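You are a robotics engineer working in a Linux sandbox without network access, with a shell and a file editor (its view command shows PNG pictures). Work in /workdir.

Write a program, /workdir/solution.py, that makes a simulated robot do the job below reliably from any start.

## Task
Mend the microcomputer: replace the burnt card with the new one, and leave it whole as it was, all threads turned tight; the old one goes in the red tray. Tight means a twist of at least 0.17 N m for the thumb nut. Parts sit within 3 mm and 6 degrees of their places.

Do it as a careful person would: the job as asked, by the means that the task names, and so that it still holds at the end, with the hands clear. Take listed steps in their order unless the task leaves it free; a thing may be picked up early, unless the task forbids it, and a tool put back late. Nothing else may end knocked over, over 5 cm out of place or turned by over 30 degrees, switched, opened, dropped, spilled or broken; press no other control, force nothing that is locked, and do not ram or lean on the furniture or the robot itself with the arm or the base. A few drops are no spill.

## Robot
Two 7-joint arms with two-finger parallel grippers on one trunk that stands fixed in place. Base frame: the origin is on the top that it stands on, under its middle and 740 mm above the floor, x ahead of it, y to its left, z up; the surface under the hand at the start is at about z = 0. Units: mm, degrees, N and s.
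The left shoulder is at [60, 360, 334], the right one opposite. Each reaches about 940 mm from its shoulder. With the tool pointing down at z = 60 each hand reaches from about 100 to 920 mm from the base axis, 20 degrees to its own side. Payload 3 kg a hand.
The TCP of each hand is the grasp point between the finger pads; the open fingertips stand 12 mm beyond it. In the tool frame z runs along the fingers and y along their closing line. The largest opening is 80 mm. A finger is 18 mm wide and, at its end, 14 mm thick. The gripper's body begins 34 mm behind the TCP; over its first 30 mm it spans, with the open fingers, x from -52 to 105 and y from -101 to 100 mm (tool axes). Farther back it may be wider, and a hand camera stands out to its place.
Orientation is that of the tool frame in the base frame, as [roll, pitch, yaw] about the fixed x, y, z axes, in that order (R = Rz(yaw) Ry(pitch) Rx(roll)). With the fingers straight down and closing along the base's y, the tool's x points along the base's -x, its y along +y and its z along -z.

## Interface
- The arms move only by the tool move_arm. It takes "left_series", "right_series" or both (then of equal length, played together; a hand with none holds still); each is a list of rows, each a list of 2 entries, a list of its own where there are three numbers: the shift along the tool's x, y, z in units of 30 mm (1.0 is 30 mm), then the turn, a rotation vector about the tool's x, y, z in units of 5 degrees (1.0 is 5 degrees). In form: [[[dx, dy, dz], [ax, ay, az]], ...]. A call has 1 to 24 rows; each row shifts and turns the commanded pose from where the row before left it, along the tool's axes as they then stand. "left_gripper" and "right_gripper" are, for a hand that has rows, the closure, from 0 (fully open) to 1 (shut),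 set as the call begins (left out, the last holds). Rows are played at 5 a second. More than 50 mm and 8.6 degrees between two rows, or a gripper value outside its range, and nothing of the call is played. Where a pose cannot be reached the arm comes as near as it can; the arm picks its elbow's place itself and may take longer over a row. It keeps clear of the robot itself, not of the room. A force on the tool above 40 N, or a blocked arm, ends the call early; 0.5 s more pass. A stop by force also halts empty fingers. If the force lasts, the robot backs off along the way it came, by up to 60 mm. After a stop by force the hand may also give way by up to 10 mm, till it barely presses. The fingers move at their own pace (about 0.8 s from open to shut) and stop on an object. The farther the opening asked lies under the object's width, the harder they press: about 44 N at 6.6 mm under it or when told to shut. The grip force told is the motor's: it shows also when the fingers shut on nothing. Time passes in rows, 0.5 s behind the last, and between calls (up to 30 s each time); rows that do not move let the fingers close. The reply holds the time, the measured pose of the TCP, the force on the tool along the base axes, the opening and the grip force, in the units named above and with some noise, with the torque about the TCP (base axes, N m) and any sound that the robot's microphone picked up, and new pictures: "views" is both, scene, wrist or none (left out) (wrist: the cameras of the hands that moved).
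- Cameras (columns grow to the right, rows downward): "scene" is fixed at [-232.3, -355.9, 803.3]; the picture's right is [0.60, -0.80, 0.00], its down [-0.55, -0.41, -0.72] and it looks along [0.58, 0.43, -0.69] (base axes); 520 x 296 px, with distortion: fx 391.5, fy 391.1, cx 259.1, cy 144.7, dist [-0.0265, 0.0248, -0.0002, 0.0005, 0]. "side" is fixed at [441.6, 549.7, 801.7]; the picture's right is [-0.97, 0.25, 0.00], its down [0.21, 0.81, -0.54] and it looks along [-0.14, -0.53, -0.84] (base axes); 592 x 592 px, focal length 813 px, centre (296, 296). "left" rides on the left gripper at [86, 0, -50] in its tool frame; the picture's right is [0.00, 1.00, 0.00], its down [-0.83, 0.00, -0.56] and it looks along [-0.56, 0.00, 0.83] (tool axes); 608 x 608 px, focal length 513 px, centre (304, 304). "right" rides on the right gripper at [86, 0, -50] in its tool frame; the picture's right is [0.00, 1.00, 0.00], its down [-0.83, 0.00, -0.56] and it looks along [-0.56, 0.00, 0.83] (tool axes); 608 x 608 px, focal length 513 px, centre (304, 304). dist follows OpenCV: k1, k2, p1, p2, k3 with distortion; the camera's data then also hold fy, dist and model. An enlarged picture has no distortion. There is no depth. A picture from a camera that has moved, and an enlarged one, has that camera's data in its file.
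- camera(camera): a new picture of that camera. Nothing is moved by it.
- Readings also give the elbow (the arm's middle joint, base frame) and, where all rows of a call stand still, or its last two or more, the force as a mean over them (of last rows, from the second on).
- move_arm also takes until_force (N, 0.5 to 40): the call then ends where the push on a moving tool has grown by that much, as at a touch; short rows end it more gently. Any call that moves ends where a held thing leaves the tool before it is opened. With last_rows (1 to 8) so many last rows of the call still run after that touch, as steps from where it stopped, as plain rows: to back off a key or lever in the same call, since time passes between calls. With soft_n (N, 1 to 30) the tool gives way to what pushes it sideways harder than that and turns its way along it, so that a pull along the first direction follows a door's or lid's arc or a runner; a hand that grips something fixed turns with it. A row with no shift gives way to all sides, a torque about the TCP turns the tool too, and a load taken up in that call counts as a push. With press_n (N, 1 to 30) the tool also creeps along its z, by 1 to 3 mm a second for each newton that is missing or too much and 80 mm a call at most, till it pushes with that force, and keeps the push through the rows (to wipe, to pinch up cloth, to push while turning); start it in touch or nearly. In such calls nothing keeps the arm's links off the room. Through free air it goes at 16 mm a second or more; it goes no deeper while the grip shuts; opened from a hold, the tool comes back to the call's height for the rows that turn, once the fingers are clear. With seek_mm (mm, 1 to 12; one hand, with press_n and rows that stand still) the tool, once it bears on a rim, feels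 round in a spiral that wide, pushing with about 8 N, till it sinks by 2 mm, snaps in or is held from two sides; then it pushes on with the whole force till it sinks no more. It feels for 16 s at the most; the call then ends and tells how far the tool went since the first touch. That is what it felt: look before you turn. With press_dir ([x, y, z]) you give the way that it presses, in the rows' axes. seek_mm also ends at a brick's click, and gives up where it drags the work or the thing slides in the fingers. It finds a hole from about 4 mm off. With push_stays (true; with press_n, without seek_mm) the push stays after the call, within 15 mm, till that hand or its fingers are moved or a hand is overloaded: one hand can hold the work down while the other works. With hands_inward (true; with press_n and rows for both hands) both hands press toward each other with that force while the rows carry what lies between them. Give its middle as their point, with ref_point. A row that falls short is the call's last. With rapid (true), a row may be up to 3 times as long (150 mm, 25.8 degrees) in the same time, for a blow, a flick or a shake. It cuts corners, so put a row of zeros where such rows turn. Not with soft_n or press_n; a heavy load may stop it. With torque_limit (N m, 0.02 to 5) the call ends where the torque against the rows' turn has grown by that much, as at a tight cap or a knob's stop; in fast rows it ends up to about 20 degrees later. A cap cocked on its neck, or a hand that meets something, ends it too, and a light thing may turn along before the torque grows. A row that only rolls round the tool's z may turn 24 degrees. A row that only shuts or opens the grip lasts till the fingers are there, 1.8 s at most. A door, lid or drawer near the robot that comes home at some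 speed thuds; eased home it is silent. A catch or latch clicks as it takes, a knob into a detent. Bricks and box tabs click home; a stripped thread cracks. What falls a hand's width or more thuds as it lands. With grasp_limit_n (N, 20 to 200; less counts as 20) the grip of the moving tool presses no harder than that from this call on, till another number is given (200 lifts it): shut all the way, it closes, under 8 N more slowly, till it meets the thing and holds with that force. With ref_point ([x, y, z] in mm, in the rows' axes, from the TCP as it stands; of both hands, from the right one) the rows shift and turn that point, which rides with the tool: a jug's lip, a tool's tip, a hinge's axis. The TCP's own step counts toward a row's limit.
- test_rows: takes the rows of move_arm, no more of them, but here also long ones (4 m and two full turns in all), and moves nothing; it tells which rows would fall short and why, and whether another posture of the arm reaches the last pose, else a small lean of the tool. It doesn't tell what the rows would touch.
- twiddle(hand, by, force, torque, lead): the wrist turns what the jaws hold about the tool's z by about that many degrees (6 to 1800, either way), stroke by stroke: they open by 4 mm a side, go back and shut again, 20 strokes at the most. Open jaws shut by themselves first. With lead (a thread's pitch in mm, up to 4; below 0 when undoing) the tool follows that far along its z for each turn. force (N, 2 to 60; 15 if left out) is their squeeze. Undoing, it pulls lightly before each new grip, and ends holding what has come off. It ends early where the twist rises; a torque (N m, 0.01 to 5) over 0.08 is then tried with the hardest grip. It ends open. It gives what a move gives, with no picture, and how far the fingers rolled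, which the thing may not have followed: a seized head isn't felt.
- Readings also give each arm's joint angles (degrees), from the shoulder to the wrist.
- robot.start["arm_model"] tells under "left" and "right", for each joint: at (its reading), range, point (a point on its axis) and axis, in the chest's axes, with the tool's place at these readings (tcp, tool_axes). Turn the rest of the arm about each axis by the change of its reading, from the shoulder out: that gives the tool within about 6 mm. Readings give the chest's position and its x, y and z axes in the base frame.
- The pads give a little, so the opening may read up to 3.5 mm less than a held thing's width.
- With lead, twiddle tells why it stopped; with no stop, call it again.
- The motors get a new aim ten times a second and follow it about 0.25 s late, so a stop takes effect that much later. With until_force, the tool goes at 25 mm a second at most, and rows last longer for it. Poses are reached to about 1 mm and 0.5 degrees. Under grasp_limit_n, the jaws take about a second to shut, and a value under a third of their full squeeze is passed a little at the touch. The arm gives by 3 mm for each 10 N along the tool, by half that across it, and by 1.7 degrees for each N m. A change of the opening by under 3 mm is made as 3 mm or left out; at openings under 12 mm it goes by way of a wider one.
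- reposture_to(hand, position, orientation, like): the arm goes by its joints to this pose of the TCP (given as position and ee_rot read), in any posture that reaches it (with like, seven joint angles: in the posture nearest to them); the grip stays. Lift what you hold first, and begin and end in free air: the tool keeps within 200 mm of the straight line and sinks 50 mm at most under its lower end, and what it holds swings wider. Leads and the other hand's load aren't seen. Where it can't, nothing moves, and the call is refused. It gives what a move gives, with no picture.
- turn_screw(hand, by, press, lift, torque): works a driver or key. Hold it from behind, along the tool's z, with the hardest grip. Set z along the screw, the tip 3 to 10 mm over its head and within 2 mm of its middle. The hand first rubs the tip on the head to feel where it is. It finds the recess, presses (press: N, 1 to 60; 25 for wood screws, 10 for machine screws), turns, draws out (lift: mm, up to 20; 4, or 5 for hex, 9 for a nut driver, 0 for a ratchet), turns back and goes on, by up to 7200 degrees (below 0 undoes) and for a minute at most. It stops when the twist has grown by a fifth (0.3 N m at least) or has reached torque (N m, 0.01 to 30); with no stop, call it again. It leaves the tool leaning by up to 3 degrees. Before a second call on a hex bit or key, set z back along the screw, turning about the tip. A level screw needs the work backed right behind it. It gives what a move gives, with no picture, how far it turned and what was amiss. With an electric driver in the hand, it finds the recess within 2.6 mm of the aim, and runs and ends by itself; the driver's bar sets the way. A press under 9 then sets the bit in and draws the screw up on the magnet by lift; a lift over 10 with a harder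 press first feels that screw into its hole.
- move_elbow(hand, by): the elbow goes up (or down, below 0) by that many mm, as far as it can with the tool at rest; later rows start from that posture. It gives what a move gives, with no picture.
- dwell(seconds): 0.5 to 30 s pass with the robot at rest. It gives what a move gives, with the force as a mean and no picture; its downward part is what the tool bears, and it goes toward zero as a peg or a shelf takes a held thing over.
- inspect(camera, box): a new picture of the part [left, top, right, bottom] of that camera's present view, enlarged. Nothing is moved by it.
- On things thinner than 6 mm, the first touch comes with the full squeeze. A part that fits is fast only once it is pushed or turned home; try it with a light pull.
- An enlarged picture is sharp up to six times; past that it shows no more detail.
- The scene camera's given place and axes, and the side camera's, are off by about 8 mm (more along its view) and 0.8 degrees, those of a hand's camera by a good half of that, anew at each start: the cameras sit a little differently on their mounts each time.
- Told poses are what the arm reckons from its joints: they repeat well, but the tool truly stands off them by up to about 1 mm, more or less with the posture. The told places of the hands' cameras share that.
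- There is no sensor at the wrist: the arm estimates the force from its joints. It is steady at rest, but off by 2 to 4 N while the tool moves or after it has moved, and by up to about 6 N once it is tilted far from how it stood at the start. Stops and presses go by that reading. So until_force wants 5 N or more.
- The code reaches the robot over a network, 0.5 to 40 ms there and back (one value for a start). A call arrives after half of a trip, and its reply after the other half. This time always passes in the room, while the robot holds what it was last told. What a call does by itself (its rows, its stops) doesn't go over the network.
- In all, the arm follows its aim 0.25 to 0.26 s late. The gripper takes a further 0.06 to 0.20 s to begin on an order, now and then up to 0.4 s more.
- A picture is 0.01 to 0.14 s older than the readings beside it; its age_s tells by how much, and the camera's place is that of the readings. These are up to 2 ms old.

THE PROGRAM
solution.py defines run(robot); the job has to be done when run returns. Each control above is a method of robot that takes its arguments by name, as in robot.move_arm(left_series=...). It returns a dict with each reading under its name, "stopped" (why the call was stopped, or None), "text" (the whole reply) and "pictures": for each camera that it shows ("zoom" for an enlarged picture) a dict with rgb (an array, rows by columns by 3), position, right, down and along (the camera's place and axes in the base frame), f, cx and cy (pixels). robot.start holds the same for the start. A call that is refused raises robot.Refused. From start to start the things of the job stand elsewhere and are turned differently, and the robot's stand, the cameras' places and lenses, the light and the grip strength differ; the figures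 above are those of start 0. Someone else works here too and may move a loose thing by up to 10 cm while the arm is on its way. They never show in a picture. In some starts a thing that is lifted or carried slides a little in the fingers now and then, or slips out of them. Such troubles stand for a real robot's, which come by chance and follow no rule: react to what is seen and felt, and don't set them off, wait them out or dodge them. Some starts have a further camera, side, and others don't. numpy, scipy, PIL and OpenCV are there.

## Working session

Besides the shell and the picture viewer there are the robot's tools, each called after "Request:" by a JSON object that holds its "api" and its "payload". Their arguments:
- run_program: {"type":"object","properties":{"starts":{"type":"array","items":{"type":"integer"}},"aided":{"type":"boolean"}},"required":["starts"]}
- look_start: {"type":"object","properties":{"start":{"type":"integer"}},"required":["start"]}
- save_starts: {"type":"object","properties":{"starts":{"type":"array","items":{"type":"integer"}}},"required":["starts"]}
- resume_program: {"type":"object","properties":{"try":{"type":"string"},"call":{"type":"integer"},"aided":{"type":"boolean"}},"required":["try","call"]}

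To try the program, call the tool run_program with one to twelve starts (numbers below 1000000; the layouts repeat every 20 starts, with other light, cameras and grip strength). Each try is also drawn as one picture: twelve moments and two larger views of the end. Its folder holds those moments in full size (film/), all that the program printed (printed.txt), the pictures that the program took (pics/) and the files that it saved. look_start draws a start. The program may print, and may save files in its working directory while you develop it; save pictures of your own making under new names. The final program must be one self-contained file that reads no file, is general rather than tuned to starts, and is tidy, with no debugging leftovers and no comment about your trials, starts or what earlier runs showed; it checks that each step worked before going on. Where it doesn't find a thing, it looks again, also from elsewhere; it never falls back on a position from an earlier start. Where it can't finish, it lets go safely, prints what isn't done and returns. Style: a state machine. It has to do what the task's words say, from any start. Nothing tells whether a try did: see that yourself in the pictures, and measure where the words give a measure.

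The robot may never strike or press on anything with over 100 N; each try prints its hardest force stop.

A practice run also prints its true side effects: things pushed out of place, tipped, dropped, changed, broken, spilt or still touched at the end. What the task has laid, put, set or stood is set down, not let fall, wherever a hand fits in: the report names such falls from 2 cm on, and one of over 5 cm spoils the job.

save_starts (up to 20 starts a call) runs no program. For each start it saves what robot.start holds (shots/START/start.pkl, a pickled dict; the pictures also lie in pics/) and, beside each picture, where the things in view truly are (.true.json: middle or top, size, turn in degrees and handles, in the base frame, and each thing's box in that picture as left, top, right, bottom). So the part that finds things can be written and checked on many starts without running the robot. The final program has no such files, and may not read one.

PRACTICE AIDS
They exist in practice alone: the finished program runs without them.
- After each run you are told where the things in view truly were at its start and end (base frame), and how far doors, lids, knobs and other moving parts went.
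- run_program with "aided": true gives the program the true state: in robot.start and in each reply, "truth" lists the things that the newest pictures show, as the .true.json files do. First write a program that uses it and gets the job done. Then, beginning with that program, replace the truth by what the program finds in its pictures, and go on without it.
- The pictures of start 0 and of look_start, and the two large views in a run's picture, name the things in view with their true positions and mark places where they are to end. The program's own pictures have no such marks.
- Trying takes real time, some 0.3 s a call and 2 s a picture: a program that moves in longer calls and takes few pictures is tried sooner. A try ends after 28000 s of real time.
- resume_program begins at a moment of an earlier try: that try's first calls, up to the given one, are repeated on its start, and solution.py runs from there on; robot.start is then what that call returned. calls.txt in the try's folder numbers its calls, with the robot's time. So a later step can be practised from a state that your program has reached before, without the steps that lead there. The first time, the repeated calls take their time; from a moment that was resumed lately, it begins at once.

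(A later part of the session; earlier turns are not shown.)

```bash
cd /workdir/dev && cat job.py
```

```text
STAND = block((-42, 42), (-24, 24), (-32, -32))
NUT_SEAT = 17.0
PITCH = 1.0


class Job:
    """The state machine and what it knows of the bench."""

    def __init__(self, robot):
        self.robot = robot
        self.left, self.right = Arm(robot, 'left'), Arm(robot, 'right')
        self.arm, self.room, self.slot = self.left, None, None
        self.cage, self.lid, self.tray = Cage('cage'), Lid('lid'), Tray('red tray')
        self.old, self.new = BurntCard('burnt card'), Card('new card')
        self.nuts = right, left = Nut('right thumb nut', -1), Nut('left thumb nut', 1)
        self.states = {
            'survey': (self.survey,),
            'undo the right nut': (self.undo, right),
            'put the right nut aside': (self.park, right),
            'undo the left nut': (self.undo, left),
            'put the left nut aside': (self.park, left),
            'put the lid aside': (self.park, self.lid),
            'pull the burnt card': (self.pull,),
            'lay the burnt card in the tray': (self.scrap,),
            'put the new card in its slot': (self.insert,),
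            'press the new card home': (self.seat,),
            'put the lid on': (self.close,),
            'start the right nut': (self.start_nut, right),
            'tighten the right nut': (self.tighten, right),
            'start the left nut': (self.start_nut, left),
            'tighten the left nut': (self.tighten, left),
            'take the hands away': (self.withdraw,),
        }

    def run(self, state='survey'):
        """Each state checks its own result. It returns a state to go back to, or None to go on; trouble repeats it."""
        names, entries = list(self.states), Counter()
        while state:
            entries[state] += 1
            if entries[state] > 6:
                return self.give_up(names[names.index(state):])
            action, *things = self.states[state]
            mark(self, state)  #dev
            try:
                state = action(*things) or (names + [None])[names.index(state) + 1]
            except (Trouble, self.robot.Refused) as trouble:
                print(f'{state}: {trouble}')
                note('TROUBLE', state, trouble)  #dev
                self.back_off()
        print('The microcomputer is mended.')

    def back_off(self):
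        arm = self.arm
        with suppress(Trouble, self.robot.Refused):
            if not arm.load:
                arm.open(min(80, max(arm.width + 10, 36)))
            if arm.z < 220:
                arm.feel(raised(arm.T, 45), 15, 5)

    def give_up(self, undone):
        with suppress(Trouble, self.robot.Refused):
            if self.arm.load:
                self.park(self.arm.load)
        with suppress(Trouble, self.robot.Refused):
            self.withdraw()
        print('Not done:', '; '.join(undone))

    # Moving about

    def over_cage(self, arm, z, y=0.0):
        """A tool pose above the cage, with the camera on the arm's own side."""
        return self.cage.T @ hand_pose(0, y, z - LID_TOP, 90 * arm.sense)

    def travel(self, goal, **options):
        """Brings the working hand to a pose: up, across at a height that clears everything, and down."""
        arm = self.arm
        cloud = np.vstack([hand_cloud(arm.width)] + ([carry(arm.hold, arm.load.cloud)] if arm.load else []))
        step = 25 if arm.load else 35
        height = self.room.crossing_height(arm.path(goal, 15), cloud) if self.room else 0
        arm.rise(height, step)
        arm.go(raised(goal, max(0, height - goal[2, 3])), step, **options)
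        if arm.z > goal[2, 3] + 2:
            arm.descend(goal) if arm.load else arm.go(goal, step)

    def use(self, arm):
        """Makes this the working arm. The two see the bench a little differently, so it looks at the cage anew."""
        if arm is not self.arm:
            self.withdraw()
            self.arm = arm
            arm.swing(arm.round_shoulder(0, 380))
            arm.swing(self.over_cage(arm, 360))
            if arm.mount is None:
                self.calibrate()
            else:
                self.see_cage(self.over_cage(arm, 210))
        return arm

    def withdraw(self):
        self.travel(self.over_cage(self.arm, 360))
        self.arm.stand_by()

    # Looking

    def found(self, thing, T):
        thing.T = T
        thing.near, thing.yaw = thing.middle, yaw_of(T)
        self.room.place(thing.name, carry(T, thing.cloud))
        if thing is self.new and tilt_of(T) < 10 and abs(T[2, 3] - 76) < 8:
            self.room.place('stand', carry(T, STAND))
        if thing is self.cage and self.cage.closed:
            self.found(self.lid, T)
        compare(thing)  #dev

    def calibrate(self):
        """Finds where the working hand's camera truly sits, from three views of the lid."""
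        arm, views = self.arm, []
        self.travel(self.over_cage(arm, 220))
        middle = arm.heading(arm.T)
        for yaw in (middle - 90 * arm.sense, middle + 90 * arm.sense, middle):
            arm.roll_to(yaw)
            views.append(arm.look())
        result = calibrate(views, self.cage.T)
        if result is None:
            self.locate(self.cage)
            raise Trouble('the lid was not where it had been')
        arm.mount, self.cage.T = result
        note('    mount', show(arm.mount))  #dev

    def confirm(self, thing):
        """Checks that a thing is still where it was, and measures it anew. Else it counts as lost."""
        views = [self.arm.look()]
        T, share = thing.refit(views, thing.T)
        if thing.merit(views, T, share) < 0.5:
            thing.lose(thing.near)
            raise Trouble(f'the {thing.name} is not where it was')
        self.found(thing, T)

    def see_cage(self, viewpoint=None):
        """Measures the cage, which stands loose. If it has gone, it is sought and the step begins again."""
        if viewpoint is not None:
            self.travel(viewpoint)
        view = self.arm.look()
        T, merit = self.cage.refit([view], self.cage.T)
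        if merit < 0.5:
            self.locate(self.cage)
            raise Trouble('the cage has been moved')
        self.found(self.cage, T)
        return view

    def regard(self):
        """Measures how the load lies in the fingers."""
        arm, thing = self.arm, self.arm.load
        views, fits = [arm.look(past_load=False)], []
        for shift, lean in ((0, 0), (3, 0), (-3, 0), (0, 7), (0, -7), (6, 0), (-6, 0), (0, 15), (0, -15)):
            fits.append(thing.refit(views, arm.T @ nudge((shift, 0, 0, 0, lean, 0)) @ arm.hold))
            if fits[-1][1] > 0.72:
                break
        T, merit = max(fits, key=lambda found: found[1])
        if merit > 0.45:
            arm.hold = inv(arm.T) @ T
        note('    hold', show(arm.hold)); compare(thing, T)  #dev

    def views_of(self, place, height, count):
        """Pictures of a place from up to `count` sides, by the arm that can take them."""
        for arm in self.arms():
            chosen = []
            for yaw in sorted(range(0, 360, 30), key=lambda yaw: abs(wrap(yaw - arm.heading(self.arm.T)))):
                back = (0.45 * (height + 50) - 86) * turn('z', yaw)[:, 0]
                T = hand_pose(*(place - back + height * UP), yaw)
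                cloud = np.vstack([hand_cloud(arm.width)] + ([carry(arm.hold, arm.load.cloud)] if arm.load else []))
                T[2, 3] = max(T[2, 3], self.room.crossing_height([T], cloud))
                sight = np.linspace(place, carry(T, (86, 0, -50)), 12)[2:]
                if (len(chosen) < count and all(abs(wrap(yaw - other)) >= 60 for other, _ in chosen)
                        and (height > 200 or self.room.gap(sight, 0) > 0) and arm.reaches(T)):
                    chosen.append((yaw, T))
            if len(chosen) == count:
                self.use(arm)
                return [self.travel(T) or arm.look() for _, T in chosen]
        return []

    def arms(self):
        """The arms that are free to act, the working one first."""
        other = self.right if self.arm is self.left else self.left
        return [self.arm] if self.arm.load or other.mount is None else [self.arm, other]

    def examine(self, thing, place):
        """Looks closely at a place from two sides. True if the thing is there."""
        views = self.views_of(place, 150, 2)
        guesses = thing.guesses(views, range(0, 116, 4), place)[:4] if views else []
        note('    examine', thing.name, place, [(round(s, 2), show(T)) for s, T in guesses])  #dev
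        fits = [(*thing.refit(views, T, (18, 10, 6, 3, 2)), score) for score, T in guesses if score > 0.35]
        merit, T = max(((thing.merit(views, T, share) + score / 2, T) for T, share, score in fits),
                       key=lambda found: found[0], default=(0, None))
        if merit > 0.85:
            self.found(thing, T)
        return merit > 0.85

    def locate(self, thing):
        """Finds a thing: at its last place, else from higher up, over wider and wider rings about it."""
        self.room.remove(thing.name)
        near, tried = thing.near * (1, 1, 0), []
        if self.examine(thing, thing.near):
            return
        rings = [near + point for radius, count in ((0, 1), (170, 6), (340, 10))
                 for point in arc((0, 0, 0), radius, count=count).points]
        for place in rings:
            for view in self.views_of(place, 290, 1):
                for score, T in thing.guesses([view], (0, LID_TOP - 2))[:5]:
                    spot = carry(T, thing.paint[0][1].mean(0)) if thing.paint else T[:3, 3]
                    if score > 0.5 and all(np.linalg.norm((spot - other)[:2]) > 30 for other in tried):
                        tried.append(spot)
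                        if self.examine(thing, spot):
                            return
        raise Trouble(f'the {thing.name} cannot be found')

    # Taking and putting

    def plan_grip(self, thing, arms, goal=None):
        """The best arm and tool pose for taking a thing, such that it can also be brought to its goal."""
        cloud = hand_cloud(thing.opening)
        options = [(cost + self.room.crowding(carry(T, cloud)) + 20 * rank
                    + abs(arm.heading(T) - np.mean(arm.roll_range(T[:3, 3]))) / 50, arm, T)
                   for rank, arm in enumerate(arms) for cost, T in thing.grips()]
        for cost, arm, T in sorted(options, key=lambda option: option[0]):
            if arm.reaches(T, raised(T, 45)) and (goal is None or arm.reaches(goal @ inv(thing.T) @ T)):
                note('    grip', arm.hand, round(cost, 1), show(T))  #dev
                return arm, T
        raise Trouble(f'there is no way to take the {thing.name}')

    def take(self, thing, arms, goal=None):
        """Picks a thing up, unless it is already in hand."""
        if self.arm.load is thing:
            return self.arm
        if thing.T is None:
            self.locate(thing)
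        self.room.remove(thing.name)
        arm, grip = self.plan_grip(thing, arms, goal)
        self.found(thing, thing.T)
        self.use(arm)
        self.travel(raised(grip, 45), opening=thing.opening)
        before = thing.T
        self.confirm(thing)
        change = thing.T @ inv(before)
        self.grasp(thing, pose(carry(change, grip[:3, 3]), turn('z', yaw_of(change)) @ grip[:3, :3]))
        arm.go(raised(arm.T, 12), 3)
        return arm

    def grasp(self, thing, grip):
        arm = self.arm
        arm.go(raised(grip, arm.z - grip[2, 3] - 8), 10)
        arm.descend(raised(grip, 6))
        if arm.feel(grip, 6, 1.5):
            arm.go(raised(arm.T, 2))
        if arm.z > grip[2, 3] + 3 or not arm.shut(thing):
            thing.lose(thing.near)
            raise Trouble(f'the fingers missed the {thing.name}')
        arm.load, arm.hold = thing, inv(arm.T) @ thing.T
        self.room.remove(thing.name)

    def lower(self, goal):
        """Lowers the load till it touches. Returns how far the tool stopped above the goal."""
        self.arm.descend(raised(goal, 6))
        self.arm.feel(raised(goal, -6), 5, 1.2)
        return self.arm.z - goal[2, 3]

    def release(self):
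        """Lets the load go where it is and lifts the hand off it."""
        arm, thing = self.arm, self.arm.load
        self.found(thing, arm.T @ arm.hold)
        arm.open(thing.opening)
        arm.go(raised(arm.T, 45), 15)

    # The states

    def survey(self):
        arm, views = self.left, []
        for either in (self.left, self.right):
            either.rise(400)
        self.right.stand_by()
        for x, y in ((410, 450), (320, 140), (300, -110)):
            arm.swing(hand_pose(x, y, 430, 0, 34))
            views.append(arm.look())
        guesses = [guess for view in views[1:] for guess in self.cage.guesses([view], None)]
        if not guesses:
            raise Trouble('the microcomputer cannot be found')
        self.cage.T = max(guesses, key=lambda guess: guess[0])[1]
        arm.swing(self.over_cage(arm, 360))
        self.calibrate()
        for view in views:
            view.T = view.told @ arm.mount
        self.room = Room(views, [self.left.shoulder, self.right.shoulder])
        self.found(self.cage, self.cage.T)
        for nut in self.nuts:
            self.found(nut, self.stud(nut, NUT_SEAT))
        for thing, floor in ((self.tray, 0), (self.new, 6)):
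            guesses = [guess for view in views for guess in thing.guesses([view] + [v for v in views if v is not view], [floor])]
            score, T = max(guesses, key=lambda guess: guess[0], default=(0, None))
            note('    survey', thing.name, round(score, 2), show(T))  #dev
            if score > 0.5:
                self.found(thing, T)
            thing.lose(thing.near if score > 0.5 else self.cage.near)

    def stud(self, nut, height):
        """The pose of a nut on its stud, with its top this high over the lid."""
        return self.cage.T @ pose((0, nut.side * STUD_Y, height))

    def reach_stud(self, nut, z):
        """Goes over a nut's stud with the arm from the other side, whose wrist has room to roll there."""
        arm = self.use(self.left if nut.side < 0 else self.right)
        self.see_cage(self.over_cage(arm, z, nut.side * STUD_Y))
        return arm

    def grip_on_stud(self, nut, yaw):
        """Takes a fresh grip on a nut that sits on its stud, at this yaw of the wrist."""
        arm = self.arm
        arm.roll_to(yaw)
        grip = hand_pose(*self.stud(nut, 0)[:2, 3], nut.T[2, 3] - 2, yaw)
        if arm.z > grip[2, 3] + 10:
            arm.go(raised(grip, 20), 10)
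            arm.descend(grip)
        else:
            arm.go(grip)
        if not arm.shut(nut):
            raise Trouble(f'the fingers missed the {nut.name}')

    def undo(self, nut):
        if nut.T is None or self.arm.load:
            return None
        arm = self.reach_stud(nut, 160)
        arm.open(nut.opening)
        self.found(nut, self.stud(nut, nut.T[2, 3] - LID_TOP))
        low, high = arm.roll_range(nut.middle)
        for stroke in range(14):
            self.grip_on_stud(nut, low)
            if arm.roll_to(high):
                raise Trouble(f'the {nut.name} does not turn')
            nut.T = raised(nut.T, PITCH * (high - low) / 360)
            hold = inv(arm.T) @ nut.T
            if stroke > 3 and not arm.feel(raised(arm.T, 6), 5, 1):
                arm.load, arm.hold = nut, hold
                self.room.remove(nut.name)
                arm.go(raised(arm.T, 12), 4)
                return None
            arm.open(nut.opening - 3)
        raise Trouble(f'the {nut.name} does not come off')

    def park(self, thing):
        """Puts a thing down on a free part of the bench; one that has fallen there may stay."""
        if self.arm.load is not thing:
            if thing.T is None:
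                self.locate(thing)
            if thing.middle[2] < 30:
                return None
        arm = self.take(thing, [self.left, self.right] if thing is self.lid else self.arms())
        if thing is self.lid:
            self.cage.closed = False
        height = -thing.cloud[:, 2].min()
        offset = arm.hold[:3, 3]
        tools = [hand_pose(0, 0, height + offset[2], yaw) for yaw in range(0, 360, 15)]
        spot = self.room.free_spot(arm, tools, arm.T[:2, 3])
        note('    spot', show(spot))  #dev
        if spot is None:
            raise Trouble(f'there is no room for the {thing.name}')
        self.room.place('spot', carry(spot @ arm.hold, thing.cloud) * (1, 1, 0))
        self.travel(raised(spot, 30))
        self.regard()
        T = arm.T @ arm.hold
        if abs(self.lower(upright(*T[:2, 3], height, yaw_of(T)) @ inv(arm.hold))) > 4.5:
            raise Trouble(f'the {thing.name} did not come down on the bench')
        self.room.remove('spot')
        self.release()
        self.confirm(thing)

    def pull(self):
        if self.slot is not None and (self.old.T is None or self.arm.load):
            return None
        arm = self.use(self.left)
        self.cage.closed = False
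        view = self.see_cage(self.over_cage(arm, 165))
        yellow = painted([view], np.array([self.cage.slot(y) for y in Cage.SLOTS]), Card.paint[:1])
        note('    slots', yellow)  #dev
        if yellow.max() < 0.15:
            raise Trouble('none of the cards is like the new one')
        self.slot = Cage.SLOTS[yellow.argmax()]
        self.found(self.old, self.cage.slot(self.slot))
        grip = self.old.T @ hand_pose(0, 0, 2.4, 90 * arm.sense)
        arm.go(raised(grip, 40), opening=self.old.opening)
        self.grasp(self.old, grip)
        self.cage.filled = [y for y in Cage.SLOTS if y != self.slot]
        arm.go(raised(arm.T, 12), 2)
        arm.go(raised(arm.T, 75), 10)

    def plan_lay(self):
        """A tool pose that holds the card as flat as the room allows, its low edge on the tray's floor."""
        arm, cloud, options = self.arm, hand_cloud(self.old.opening), []
        for tilt in range(-25, 56, 5):
            for yaw in range(0, 360, 10):
                T = hand_pose(0, 0, 0, yaw, tilt)
                card = T @ arm.hold
                points = carry(card, self.old.cloud)
                ahead = np.append(-card[:2, 2], 0) / (np.linalg.norm(card[:2, 2]) + 1e-6)
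                middle = carry(card, (0, 0, -70)) - 35 * ahead
                T[:3, 3] = *(self.tray.T[:2, 3] - middle[:2]), 4 - points[:, 2].min()
                skew = abs(wrap(yaw - yaw_of(self.tray.T), 90))
                steep = np.degrees(np.arcsin(abs(card[2, 2])))
                options.append((max(steep, 38) + 0.2 * skew + 0.02 * abs(tilt) + self.room.crowding(carry(T, cloud)), T))
        for cost, T in sorted(options, key=lambda option: option[0]):
            if arm.reaches(T, raised(T, 70)):
                note('    lay', round(cost, 1), show(T))  #dev
                return T
        raise Trouble('the tray is out of reach')

    def scrap(self):
        card, tray = self.old, self.tray
        if self.arm.load is not card:
            for thing in (tray, card):
                if thing.T is None:
                    self.locate(thing)
            if np.abs(carry(inv(tray.T) @ card.T, (0, 0, -35)) - 8 * UP).max() < 24:
                return None
        arm = self.take(card, self.arms())
        if tray.T is None:
            self.locate(tray)
        self.regard()
        goal = self.plan_lay()
        self.travel(raised(goal, 50))
        self.regard()
        before = tray.T
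        self.confirm(tray)
        goal = pose(tray.T[:3, 3] - before[:3, 3]) @ goal
        goal[2, 3] += 4 - carry(goal @ arm.hold, card.cloud)[:, 2].min()
        if abs(self.lower(goal)) > 4.5:
            raise Trouble('the burnt card did not come down on the floor of the tray')
        self.release()
        card.lose(tray.near)
        return 'lay the burnt card in the tray'

    def insert(self):
        card = self.new
        if not self.arm.load:
            self.use(self.right)
        arm = self.take(card, self.arms(), self.cage.slot(self.slot))
        self.travel(raised(self.cage.slot(self.slot), 85) @ inv(arm.hold))
        self.see_cage()
        for attempt in range(3):
            arm.go(raised(self.cage.slot(self.slot), 50) @ inv(arm.hold), 10)
            self.regard()
            self.see_cage()
            goal = self.cage.slot(self.slot) @ inv(arm.hold)
            arm.go(raised(goal, 41), 5)
            arm.feel(raised(goal, -3), 8, 2)
            if arm.z < goal[2, 3] + 5:
                return None
        raise Trouble('the new card does not go into its slot')

    def seat(self):
        arm, card = self.arm, self.new
        arm.play([STILL] * 10, press_n=28)
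        arm.feel(raised(arm.T, 9), 30, 2)
        self.release()
        view = self.see_cage()
        T, merit = fit([view], Model(card.solids[:1]), self.cage.slot(self.slot), (2, 0.3, 3, 0, 2, 0), (12, 6, 3, 2))
        note('    seated', show(inv(self.cage.slot(self.slot)) @ T), merit); compare(card, T)  #dev
        self.cage.filled = Cage.SLOTS

    def close(self):
        lid = self.lid
        arm = self.take(lid, [self.left, self.right], self.cage.T)
        self.travel(raised(self.cage.T, 28) @ inv(arm.hold))
        self.regard()
        goal = self.cage.T @ inv(arm.hold)
        arm.go(raised(goal, 18), 5)
        arm.feel(raised(goal, -6), 7, 1.5)
        if arm.z > goal[2, 3] + 2:
            raise Trouble('the lid does not go over the studs')
        self.release()
        self.confirm(lid)
        if np.abs((inv(self.cage.T) @ lid.T)[:3, 3]).max() > 2.5 or tilt_of(lid.T) > 1.5:
            raise Trouble('the lid does not lie flat')
        self.cage.closed = True

    def start_nut(self, nut):
        self.take(nut, [self.left if nut.side < 0 else self.right])
        arm = self.reach_stud(nut, 152)
        self.regard()
        foot = carry(arm.hold, (0, 0, -17))
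        goal = pose(self.stud(nut, 0)[:3, 3], self.over_cage(arm, 0)[:3, :3]) @ pose(-foot)
        arm.go(raised(goal, 15), 5)
        arm.feel(raised(goal, 2), 5, 1)
        low, high = arm.roll_range(goal[:3, 3])
        for yaw in (high, low):
            turn_by = arm.heading(arm.T) - yaw
            count = int(np.ceil(abs(turn_by) / 8.4))
            arm.play([[[0, 0, 0], [0, 0, turn_by / count / 5]]] * count, press_n=5, ref_point=foot.tolist())
        top = (arm.T @ arm.hold)[2, 3]
        if not arm.feel(raised(arm.T, 6), 5, 1):
            raise Trouble(f'the {nut.name} has not caught the thread')
        arm.open(nut.opening - 3)
        self.found(nut, self.stud(nut, top - LID_TOP))

    def nut_height(self, nut):
        """Measures how far a nut on its stud stands above its seat."""
        T, share = fit([self.arm.look()], nut.model_at(nut.T), nut.T, (0.7, 0.7, 2, 0, 0, 0), (12, 6, 3, 2))
        note('    height', show(T), round(share, 2)); compare(nut, T)  #dev
        if share > 0.5:
            nut.T = self.stud(nut, T[2, 3] - LID_TOP)
        return nut.T[2, 3] - LID_TOP - NUT_SEAT

    def tighten(self, nut):
        arm = self.arm
        low, high = arm.roll_range(nut.middle)
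        for stroke in range(12):
            self.grip_on_stud(nut, high)
            stopped = arm.roll_to(low, torque_limit=0.3)
            nut.T = raised(nut.T, -PITCH * (high - arm.heading(arm.T)) / 360)
            arm.open(nut.opening - 3)
            if self.nut_height(nut) < 1.0 and stopped:
                break
        self.grip_on_stud(nut, (low + high) / 2)
        for attempt in range(3):
            stopped = arm.read(self.robot.twiddle(hand=arm.hand, by=360, force=15, torque=0.3, lead=PITCH))
            if stopped:
                break
        self.nut_height(nut)
        arm.go(raised(arm.T, 30), 10)
        self.see_cage()


def run(robot):
    robot = Counted(robot)  #dev
    return develop(robot, Job)  #dev
    Job(robot).run()
```

```bash
cd /workdir/dev && cat dbg.py lib.py build.py lg.sh
```

```text
import pickle as _pickle, time as _time, zlib as _zlib, base64 as _b64, traceback as _tb
_LOG = open('log.txt', 'w', buffering=1)
_N = [0]
TRUE = {}
BLOB = None
np.set_printoptions(precision=2, suppress=True, linewidth=200)


def note(*a):
    print(*a, file=_LOG)


def show(T):
    if T is None: return 'None'
    return '[%.2f %.2f %.2f | %.2f %.2f %.2f]' % (*T[:3, 3], *Rot.from_matrix(T[:3, :3]).as_euler('xyz', degrees=True))


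def absorb(r):
    if 'truth' in r:
        TRUE.clear()
    for t in r.get('truth', []):
        TRUE.setdefault(t['name'], []).append(t)


def compare(thing, T=None):
    T = thing.T if T is None else T
    name, mid = {'cage': ('card cage', (0, 0, -47)), 'lid': ('cage lid', (0, 0, 10.5)), 'red tray': ('red tray', (0, 0, 4)),
                 'burnt card': ('burnt card', (0, 0, -35)), 'new card': ('new card', (0, 0, -35))}.get(thing.name, ('thumb nut', (0, 0, -8.5)))
    p = carry(T, mid)
    ts = sorted(TRUE.get(name, []), key=lambda t: np.linalg.norm(np.array(t.get('centre', t.get('top'))) - p))
    if ts:
        t = ts[0]
        note('    TRUE', thing.name, p.round(1), 'err', (p - t.get('centre', t.get('top'))).round(1), 'yaw %.1f/%s tilt %.1f/%s' % (yaw_of(T), t.get('yaw'), tilt_of(T), t.get('tilt')))
    else:
        note('    AT', thing.name, p.round(1), 'yaw %.1f tilt %.1f' % (yaw_of(T), tilt_of(T)))


def trace(arm):
    r, h = arm.reply, arm.hand
    extra = [l for l in r['text'].split('\n') if l.strip() and not l.startswith(('left_', 'right_', 'chest', 't:')) and 'allow a turn' not in l]
    import sys
    f = sys._getframe(2); names = []
    while f and f.f_code.co_name != 'run' and len(names) < 3:
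        if f.f_code.co_name not in ('play', 'roll'): names.append(f.f_code.co_name)
        f = f.f_back
    note('  #%d t%.1f %s %s p[%.1f %.1f %.1f] y%.1f F%s T%s w%.1f q%s' % (_N[0], r['t'], h[0].upper(), '<'.join(names), *arm.T[:3, 3], arm.heading(arm.T),
         r[h + '_wrist_force'], r[h + '_ft_torque'][2], arm.width, [int(q) for q in r[h + '_joint angles']]), ' | '.join(extra)[:400])


class Counted:
    def __init__(s, robot):
        s._r = robot; s.start = robot.start; s.Refused = robot.Refused
    def __getattr__(s, k):
        if k.startswith('_'): raise AttributeError(k)
        f = getattr(s._r, k)
        def g(**kw):
            _N[0] += 1
            r = f(**kw)
            absorb(r)
            if k in ('camera', 'inspect'): note('  #%d picture' % _N[0], kw)
            return r
        return g


def _plain(o, skip):
    return {k: v for k, v in o.__dict__.items() if k not in skip}


def _things(job):
    return {t.name: t for t in (job.cage, job.lid, job.tray, job.old, job.new, *job.nuts)}


def mark(job, state):
    note('STATE', state, 'call', _N[0])
    d = {'state': state, 'call': _N[0], 'arm': job.arm.hand,
         'job': _plain(job, ('robot', 'left', 'right', 'arm', 'room', 'cage', 'lid', 'tray', 'old', 'new', 'nuts', 'states')),
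         'room': job.room and _plain(job.room, ('grown', 'xy')),
         'things': {n: _plain(t, ('model',)) for n, t in _things(job).items()},
         'arms': {a.hand: dict(_plain(a, ('robot', 'reply', 'load')), load=a.load and a.load.name) for a in (job.left, job.right)}}
    open('state_%04d.bin' % _N[0], 'wb').write(_zlib.compress(_pickle.dumps(d)))


def restore(job, d):
    job.__dict__.update(d['job']); job.arm = getattr(job, d['arm'])
    if d['room']:
        job.room = Room.__new__(Room); job.room.__dict__.update(d['room']); job.room.grown = {}
        job.room.xy = Room.CORNER + Room.CELL * np.stack(np.indices(Room.SHAPE), -1)
    things = _things(job)
    for n, t in things.items(): t.__dict__.update(d['things'][n])
    for h, a in d['arms'].items():
        getattr(job, h).__dict__.update(a); getattr(job, h).load = things.get(a['load'])


def develop(robot, Job):
    try:
        if BLOB:
            d, robot.start = _pickle.loads(_b64.b64decode(BLOB))
            d = _pickle.loads(_zlib.decompress(d))
            job = Job(robot); restore(job, d); _N[0] = d['call']
            if 'hook' in globals(): hook(job)
            job.run(d['state'])
        else:
            job = Job(robot)
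            if 'hook' in globals(): hook(job)
            job.run()
    except Exception as e:
        note(_tb.format_exc()); print('CRASH', repr(e))
    note('END')
import glob,pickle,time
from pio import load
from mont import mont
src=''.join(open('/workdir/dev/'+f).read() for f in open('/workdir/dev/parts').read().split())
def trace(*a):pass
def note(*a):print(*a)
def compare(*a):pass
exec(compile(src,'parts','exec'))
np.set_printoptions(precision=2,suppress=True,linewidth=200)
def show(T):
    if T is None: return 'None'
    return '[%.2f %.2f %.2f | %.2f %.2f %.2f]' % (*T[:3, 3], *Rot.from_matrix(T[:3, :3]).as_euler('xyz', degrees=True))
class FakeRobot:
    start=pickle.load(open('/workdir/shots/0/start.pkl','rb'))
def pics(d,h): return [f for f in sorted(glob.glob(f'/workdir/runs/{d}/pics/*_{h}.png')) if '/000_' not in f]
import zlib
def state(d,tag='a'): return pickle.loads(zlib.decompress(open(f'/workdir/runs/{d}/state_{tag}.bin','rb').read()))
exec(open('/workdir/dev/tools.py').read().replace('from vis import *','').split('def cal005')[0])
CAM=pose((86,0,-50),Rot.from_matrix(np.array([[0,1,0],[-0.829,0,-0.559],[-0.559,0,0.829]]).T).as_matrix())
def tool_of(v): return v.told@inv(CAM)
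def VF(f,m=None,w=80):
    v=View(load(f),m,[]); v.tool=tool_of(v)
    v.screens=[(FINGER, v.tool @ pose(R=turn('z', side)) @ pose((0, w / 2, 0))) for side in (0, 180)]
    return v
def V(d,n,h,m,w=80): return VF(f'/workdir/runs/{d}/pics/{n:03d}_{h}.png',m,w)
import sys,re,pickle,base64,py_compile
a=sys.argv[1:]
parts=open('/workdir/dev/parts').read().split()
src=''.join(open('/workdir/dev/'+f).read() for f in parts)
if a[:1]==['final']:
    src=''.join(l for l in src.splitlines(True) if not l.rstrip().endswith('#dev'))
else:
    src+=open('/workdir/dev/dbg.py').read()
    for x in a:
        if x.endswith('.py'): src+='\n\n'+open(x).read()
        if x.endswith('.bin'):
            st=pickle.load(open('/workdir/shots/0/start.pkl','rb')); st.pop('pictures',None)
            src+="\nBLOB = %r\n"%base64.b64encode(pickle.dumps((open(x,'rb').read(),st))).decode()
open('/workdir/solution.py','w').write(src)
compile(src,'solution.py','exec'); print(len(src.splitlines()),'lines')
#!/bin/bash
# lg.sh run from to [width]  : compact log between call numbers
awk -v a=${2:-0} -v b=${3:-99999} '{ if (match($0,/^  #[0-9]+/)) n=substr($0,4,RLENGTH-3)+0; if (n>=a && n<=b) print }' /workdir/runs/$1/log.txt | grep -v ' picture ' | sed -e 's/ q\[[^]]*\]//' -e 's/stopped in row [0-9]* ([a-z]* hand): //' -e 's/the force on the tool changed by as much as was asked[^|]*/TOUCH/' -e 's/the torque grew by the amount asked[^|]*/TORQUE/' -e 's/stops so far: [0-9]*, the hardest at [0-9]* N//' -e 's/^ *//' -e 's/\.00\b//g' | cut -c1-${4:-150}
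```

```bash
cd /workdir/runs && ls 014_start4*/ | head -60; cat 014_start41/printed.txt | head -30; cat 014_start46/printed.txt | head -30; cat 014_start58/printed.txt | head -30; for s in 40 41 46 58; do echo == $s; grep 'STATE\|TROUBLE' 014_start$s/log.txt | cut -c1-120; done
```

```text
014_start40/:
calls.txt
film
film.png
log.txt
pics
printed.txt
solution.py
state_0000.bin
state_0018.bin
state_0066.bin
state_0074.bin
state_0135.bin
state_0139.bin
state_0167.bin
state_0190.bin
state_0200.bin
state_0216.bin
state_0224.bin
state_0228.bin
state_0255.bin
state_0260.bin
state_0283.bin
state_0302.bin
state_0357.bin
state_0373.bin
state_0408.bin
state_0432.bin
state_0442.bin
state_0452.bin
state_0456.bin
state_0461.bin
state_0466.bin
state_0471.bin
state_0476.bin

014_start41/:
calls.txt
film
film.png
log.txt
pics
printed.txt
solution.py
state_0000.bin
state_0018.bin
state_0066.bin
state_0074.bin
state_0135.bin
state_0144.bin
state_0170.bin
state_0181.bin
state_0204.bin
state_0206.bin
state_0208.bin
state_0210.bin
state_0212.bin

014_start46/:
calls.txt
lay the burnt card in the tray: the burnt card did not come down on the floor of the tray
lay the burnt card in the tray: the left hand did not get where it was sent
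lay the burnt card in the tray: the left hand did not get where it was sent
lay the burnt card in the tray: the left hand did not get where it was sent
lay the burnt card in the tray: the left hand did not get where it was sent
lay the burnt card in the tray: the left hand did not get where it was sent
Not done: lay the burnt card in the tray; put the new card in its slot; press the new card home; put the lid on; start the right nut; tighten the right nut; start the left nut; tighten the left nut; take the hands away
put the right nut aside: the right thumb nut slipped out of the fingers
put the new card in its slot: the new card slipped out of the fingers
put the new card in its slot: the cage has been moved
put the new card in its slot: the new card does not go into its slot
start the right nut: the left hand did not get where it was sent
start the right nut: the left hand did not get where it was sent
start the right nut: the left hand did not get where it was sent
start the right nut: the left hand did not get where it was sent
start the right nut: the right thumb nut has not caught the thread
start the right nut: the right thumb nut has not caught the thread
Not done: start the right nut; tighten the right nut; start the left nut; tighten the left nut; take the hands away
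put the lid on: the lid slipped out of the fingers
start the left nut: the left thumb nut slipped out of the fingers
start the left nut: something was in the way of the right hand
start the left nut: the right hand did not get where it was sent
start the left nut: something was in the way of the right hand
start the left nut: the right hand did not get where it was sent
start the left nut: the right hand did not get where it was sent
Not done: start the left nut; tighten the left nut; take the hands away
== 40
STATE survey call 0
STATE undo the right nut call 18
STATE put the right nut aside call 66
STATE undo the left nut call 74
STATE put the left nut aside call 135
TROUBLE put the left nut aside the left thumb nut slipped out of the fingers
STATE put the left nut aside call 139
STATE put the lid aside call 167
STATE pull the burnt card call 190
STATE lay the burnt card in the tray call 200
TROUBLE lay the burnt card in the tray the burnt card did not come down on the floor of the tray
STATE lay the burnt card in the tray call 216
STATE lay the burnt card in the tray call 224
STATE put the new card in its slot call 228
STATE press the new card home call 255
STATE put the lid on call 260
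STATE start the right nut call 283
STATE tighten the right nut call 302
STATE start the left nut call 357
TROUBLE start the left nut the fingers missed the left thumb nut
STATE start the left nut call 373
TROUBLE start the left nut the right hand did not get where it was sent
STATE start the left nut call 408
TROUBLE start the left nut the left thumb nut has not caught the thread
STATE start the left nut call 432
TROUBLE start the left nut the left thumb nut has not caught the thread
STATE start the left nut call 442
STATE tighten the left nut call 452
TROUBLE tighten the left nut the right hand did not get where it was sent
STATE tighten the left nut call 456
TROUBLE tighten the left nut something was in the way of the right hand
STATE tighten the left nut call 461
TROUBLE tighten the left nut something was in the way of the right hand
STATE tighten the left nut call 466
TROUBLE tighten the left nut something was in the way of the right hand
STATE tighten the left nut call 471
TROUBLE tighten the left nut something was in the way of the right hand
STATE tighten the left nut call 476
TROUBLE tighten the left nut something was in the way of the right hand
== 41
STATE survey call 0
STATE undo the right nut call 18
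STATE put the right nut aside call 66
STATE undo the left nut call 74
STATE put the left nut aside call 135
STATE put the lid aside call 144
STATE pull the burnt card call 170
STATE lay the burnt card in the tray call 181
TROUBLE lay the burnt card in the tray the burnt card did not come down on the floor of the tray
STATE lay the burnt card in the tray call 204
TROUBLE lay the burnt card in the tray the left hand did not get where it was sent
STATE lay the burnt card in the tray call 206
TROUBLE lay the burnt card in the tray the left hand did not get where it was sent
STATE lay the burnt card in the tray call 208
TROUBLE lay the burnt card in the tray the left hand did not get where it was sent
STATE lay the burnt card in the tray call 210
TROUBLE lay the burnt card in the tray the left hand did not get where it was sent
STATE lay the burnt card in the tray call 212
TROUBLE lay the burnt card in the tray the left hand did not get where it was sent
== 46
STATE survey call 0
STATE undo the right nut call 18
STATE put the right nut aside call 66
TROUBLE put the right nut aside the right thumb nut slipped out of the fingers
STATE put the right nut aside call 73
STATE undo the left nut call 77
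STATE put the left nut aside call 137
STATE put the lid aside call 145
STATE pull the burnt card call 169
STATE lay the burnt card in the tray call 179
STATE lay the burnt card in the tray call 193
STATE put the new card in its slot call 197
TROUBLE put the new card in its slot the new card slipped out of the fingers
STATE put the new card in its slot call 218
TROUBLE put the new card in its slot the cage has been moved
STATE put the new card in its slot call 236
TROUBLE put the new card in its slot the new card does not go into its slot
STATE put the new card in its slot call 254
STATE press the new card home call 267
STATE put the lid on call 272
STATE start the right nut call 295
TROUBLE start the right nut the left hand did not get where it was sent
STATE start the right nut call 309
TROUBLE start the right nut the left hand did not get where it was sent
STATE start the right nut call 314
TROUBLE start the right nut the left hand did not get where it was sent
STATE start the right nut call 319
TROUBLE start the right nut the left hand did not get where it was sent
STATE start the right nut call 324
TROUBLE start the right nut the right thumb nut has not caught the thread
STATE start the right nut call 334
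TROUBLE start the right nut the right thumb nut has not caught the thread
== 58
STATE survey call 0
STATE undo the right nut call 18
STATE put the right nut aside call 66
STATE undo the left nut call 74
STATE put the left nut aside call 135
STATE put the lid aside call 144
STATE pull the burnt card call 170
STATE lay the burnt card in the tray call 181
STATE lay the burnt card in the tray call 197
STATE put the new card in its slot call 201
STATE press the new card home call 227
STATE put the lid on call 232
TROUBLE put the lid on the lid slipped out of the fingers
STATE put the lid on call 251
STATE start the right nut call 272
STATE tighten the right nut call 291
STATE start the left nut call 340
TROUBLE start the left nut the left thumb nut slipped out of the fingers
STATE start the left nut call 364
TROUBLE start the left nut something was in the way of the right hand
STATE start the left nut call 379
TROUBLE start the left nut the right hand did not get where it was sent
STATE start the left nut call 381
TROUBLE start the left nut something was in the way of the right hand
STATE start the left nut call 384
TROUBLE start the left nut the right hand did not get where it was sent
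STATE start the left nut call 386
TROUBLE start the left nut the right hand did not get where it was sent
```

```bash
cd /workdir && dev/lg.sh 014_start41 178 206 230 | grep -v 'TRUE lid\|TRUE cage'
```

```text
#178 t309.0 L feel<grasp<pull p[179.9 52.7 103.8] y-89.6 F[-0.4, -0.6, -1.7] T0.1 w51.7 
#179 t310.2 L shut<grasp<pull p[179.4 52.9 103.7] y-89.7 F[-4.3, -1.1, -1.2] T0.01 w35.0 
#180 t311.9 L go<pull p[179.7 52.8 114.7] y-89.7 F[-0.2, -1.4, -3.5] T-0.01 w35.0 heard: pop
#181 t314.1 L go<pull p[179.8 53.1 190.5] y-89.7 F[0.9, -2.0, -1.5] T-0.12 w35.0 
STATE lay the burnt card in the tray call 181
#182 t314.9 L go<rise<travel p[180.1 53.0 202.5] y-89.7 F[2.1, -1.7, -1.3] T-0.12 w35.0 
#183 t317.2 L go<travel<views_of p[115.0 -147.8 202.3] y-89.8 F[-0.6, -0.7, -1.5] T0.08 w35.0 
#184 t318.9 L feel<descend<travel p[114.1 -146.8 173.5] y-90.0 F[1.5, -1.5, -1.3] T0.16 w35.0 
#186 t321.1 L go<travel<views_of p[110.9 -150.0 175.1] y-30.4 F[1.1, -2.5, -1.3] T-0.06 w35.0 
examine red tray [ 114.39 -151.14   24.  ] [(np.float64(0.92), '[113.36 -157.73 0 | 0 0 -25]')]
refit red tray [114.19 -157.21 0 | 0 0 -21.20] share 0.55 [0.92]
TRUE red tray [ 114.2 -157.2    4. ] err [ 0.2 -0.2  0. ] yaw -21.2/69.0 tilt 0.0/None
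refit burnt card [110.70 -149.60 171.86 | -0.46 -0.04 59.56] share 0.90 [0.72]
hold [0.39 0.25 3.23 | 179.84 0.14 90.04]
TRUE burnt card [ 111.  -149.7  136.9] err [-0.  -0.7 -1.1] yaw 59.6/-30.0 tilt 0.5/0
lay 68.0 [114.44 -155.42 67.39 | -180 -30 -90]
#189 t323.5 L go<rise<travel p[111.0 -149.5 350.0] y-30.0 F[0.5, -1.6, -1.0] T-0.08 w35.0 
#190 t328.9 L go<travel<scrap p[113.4 -153.5 349.3] y-204.5 F[0.1, -0.4, -1.6] T0.08 w35.0 
#191 t331.2 L go<travel<scrap p[115.1 -155.3 349.3] y-269.7 F[0.4, -1.2, -0.5] T0.1 w35.0 
#192 t336.5 L feel<descend<travel p[115.2 -154.7 230.3] y-270.2 F[-0.1, -0.6, -2.2] T0.12 w35.0 
#193 t338.5 L feel<descend<travel p[114.9 -155.2 220.4] y-270.2 F[1.8, -0.7, 0.2] T0.05 w35.0 left hand out of reach, approached as far as the arm can: row 3 (row 3: joint 1 at its end (1 is at the shoulder); short by 5.0 mm and 0
refit burnt card [115.37 -157.55 218.21 | 29.74 0.14 179.88] share 0.90 [0.79]
hold [0.94 -0.46 3.07 | 179.74 0.14 89.82]
TRUE burnt card [ 115.4 -174.9  187.8] err [ 0.4 -0.9 -0.2] yaw 179.9/90.0 tilt 29.7/30
refit red tray [114.47 -156.77 0 | 0 0 -21.66] share 0.90 [0.71]
TRUE red tray [ 114.5 -156.8    4. ] err [ 0.5  0.2 -0. ] yaw -21.7/69.0 tilt 0.0/None
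#196 t339.4 L feel<descend<lower p[114.9 -155.2 220.4] y-270.2 F[1.8, -0.7, 0.2] T0.05 w35.0 left hand out of reach, approached as far as the arm can: row 1 (row 1: joint 1 at its end (1 is at the shoulder); short by 4.0 mm and 0.
#197 t340.2 L feel<descend<lower p[115.0 -155.0 219.7] y-270.2 F[2.3, -0.5, 0.3] T0.06 w35.0 left hand out of reach, approached as far as the arm can: row 1 (row 1: joint 1 at its end (1 is at the shoulder); short by 4.0 mm and 0.
#198 t345.5 L feel<lower<scrap p[114.6 -154.6 219.6] y-270.2 F[2.9, -0.6, -0.2] T0.03 w35.0 
#199 t350.9 L feel<lower<scrap p[114.6 -154.6 219.6] y-270.2 F[2.8, -0.6, -0.3] T0.03 w35.0 
#200 t356.2 L feel<lower<scrap p[114.6 -154.6 219.6] y-270.2 F[3.0, -0.6, -0.2] T0.03 w35.0 
#201 t361.6 L feel<lower<scrap p[114.6 -154.6 219.6] y-270.2 F[3.0, -0.5, -0.2] T0.02 w35.0 
#202 t366.9 L feel<lower<scrap p[114.6 -154.6 219.6] y-270.2 F[2.9, -0.6, -0.3] T0.03 w35.0 
#203 t370.0 L feel<lower<scrap p[114.6 -154.6 219.6] y-270.2 F[3.0, -0.5, -0.2] T0.02 w35.0 
TROUBLE lay the burnt card in the tray the burnt card did not come down on the floor of the tray
#204 t372.6 L feel<back_off p[114.7 -154.2 264.2] y-270.2 F[-0.6, -0.3, -1.7] T-0.03 w35.0 
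STATE lay the burnt card in the tray call 204
refit burnt card [114.99 -156.51 261.86 | 29.73 0.15 179.86] share 0.89 [0.79]
hold [0.83 -0.28 3.18 | 179.63 0.14 89.85]
TRUE burnt card [ 115.  -173.9  231.5] err [ 0.  -0.9 -0.5] yaw 179.9/90.0 tilt 29.7/30
lay 68.3 [114.19 -154.85 67.31 | -180 -30 -90]
#206 t373.9 L go<travel<scrap p[114.6 -154.6 221.0] y-270.2 F[0.7, -1.8, -0.3] T0.12 w35.0 left hand out of reach, approached as far as the arm can: row 2 (row 2: the arm would meet the robot's body; short by 6.0 mm and 0.0 degree
TROUBLE lay the burnt card in the tray the left hand did not get where it was sent
STATE lay the burnt card in the tray call 206
```

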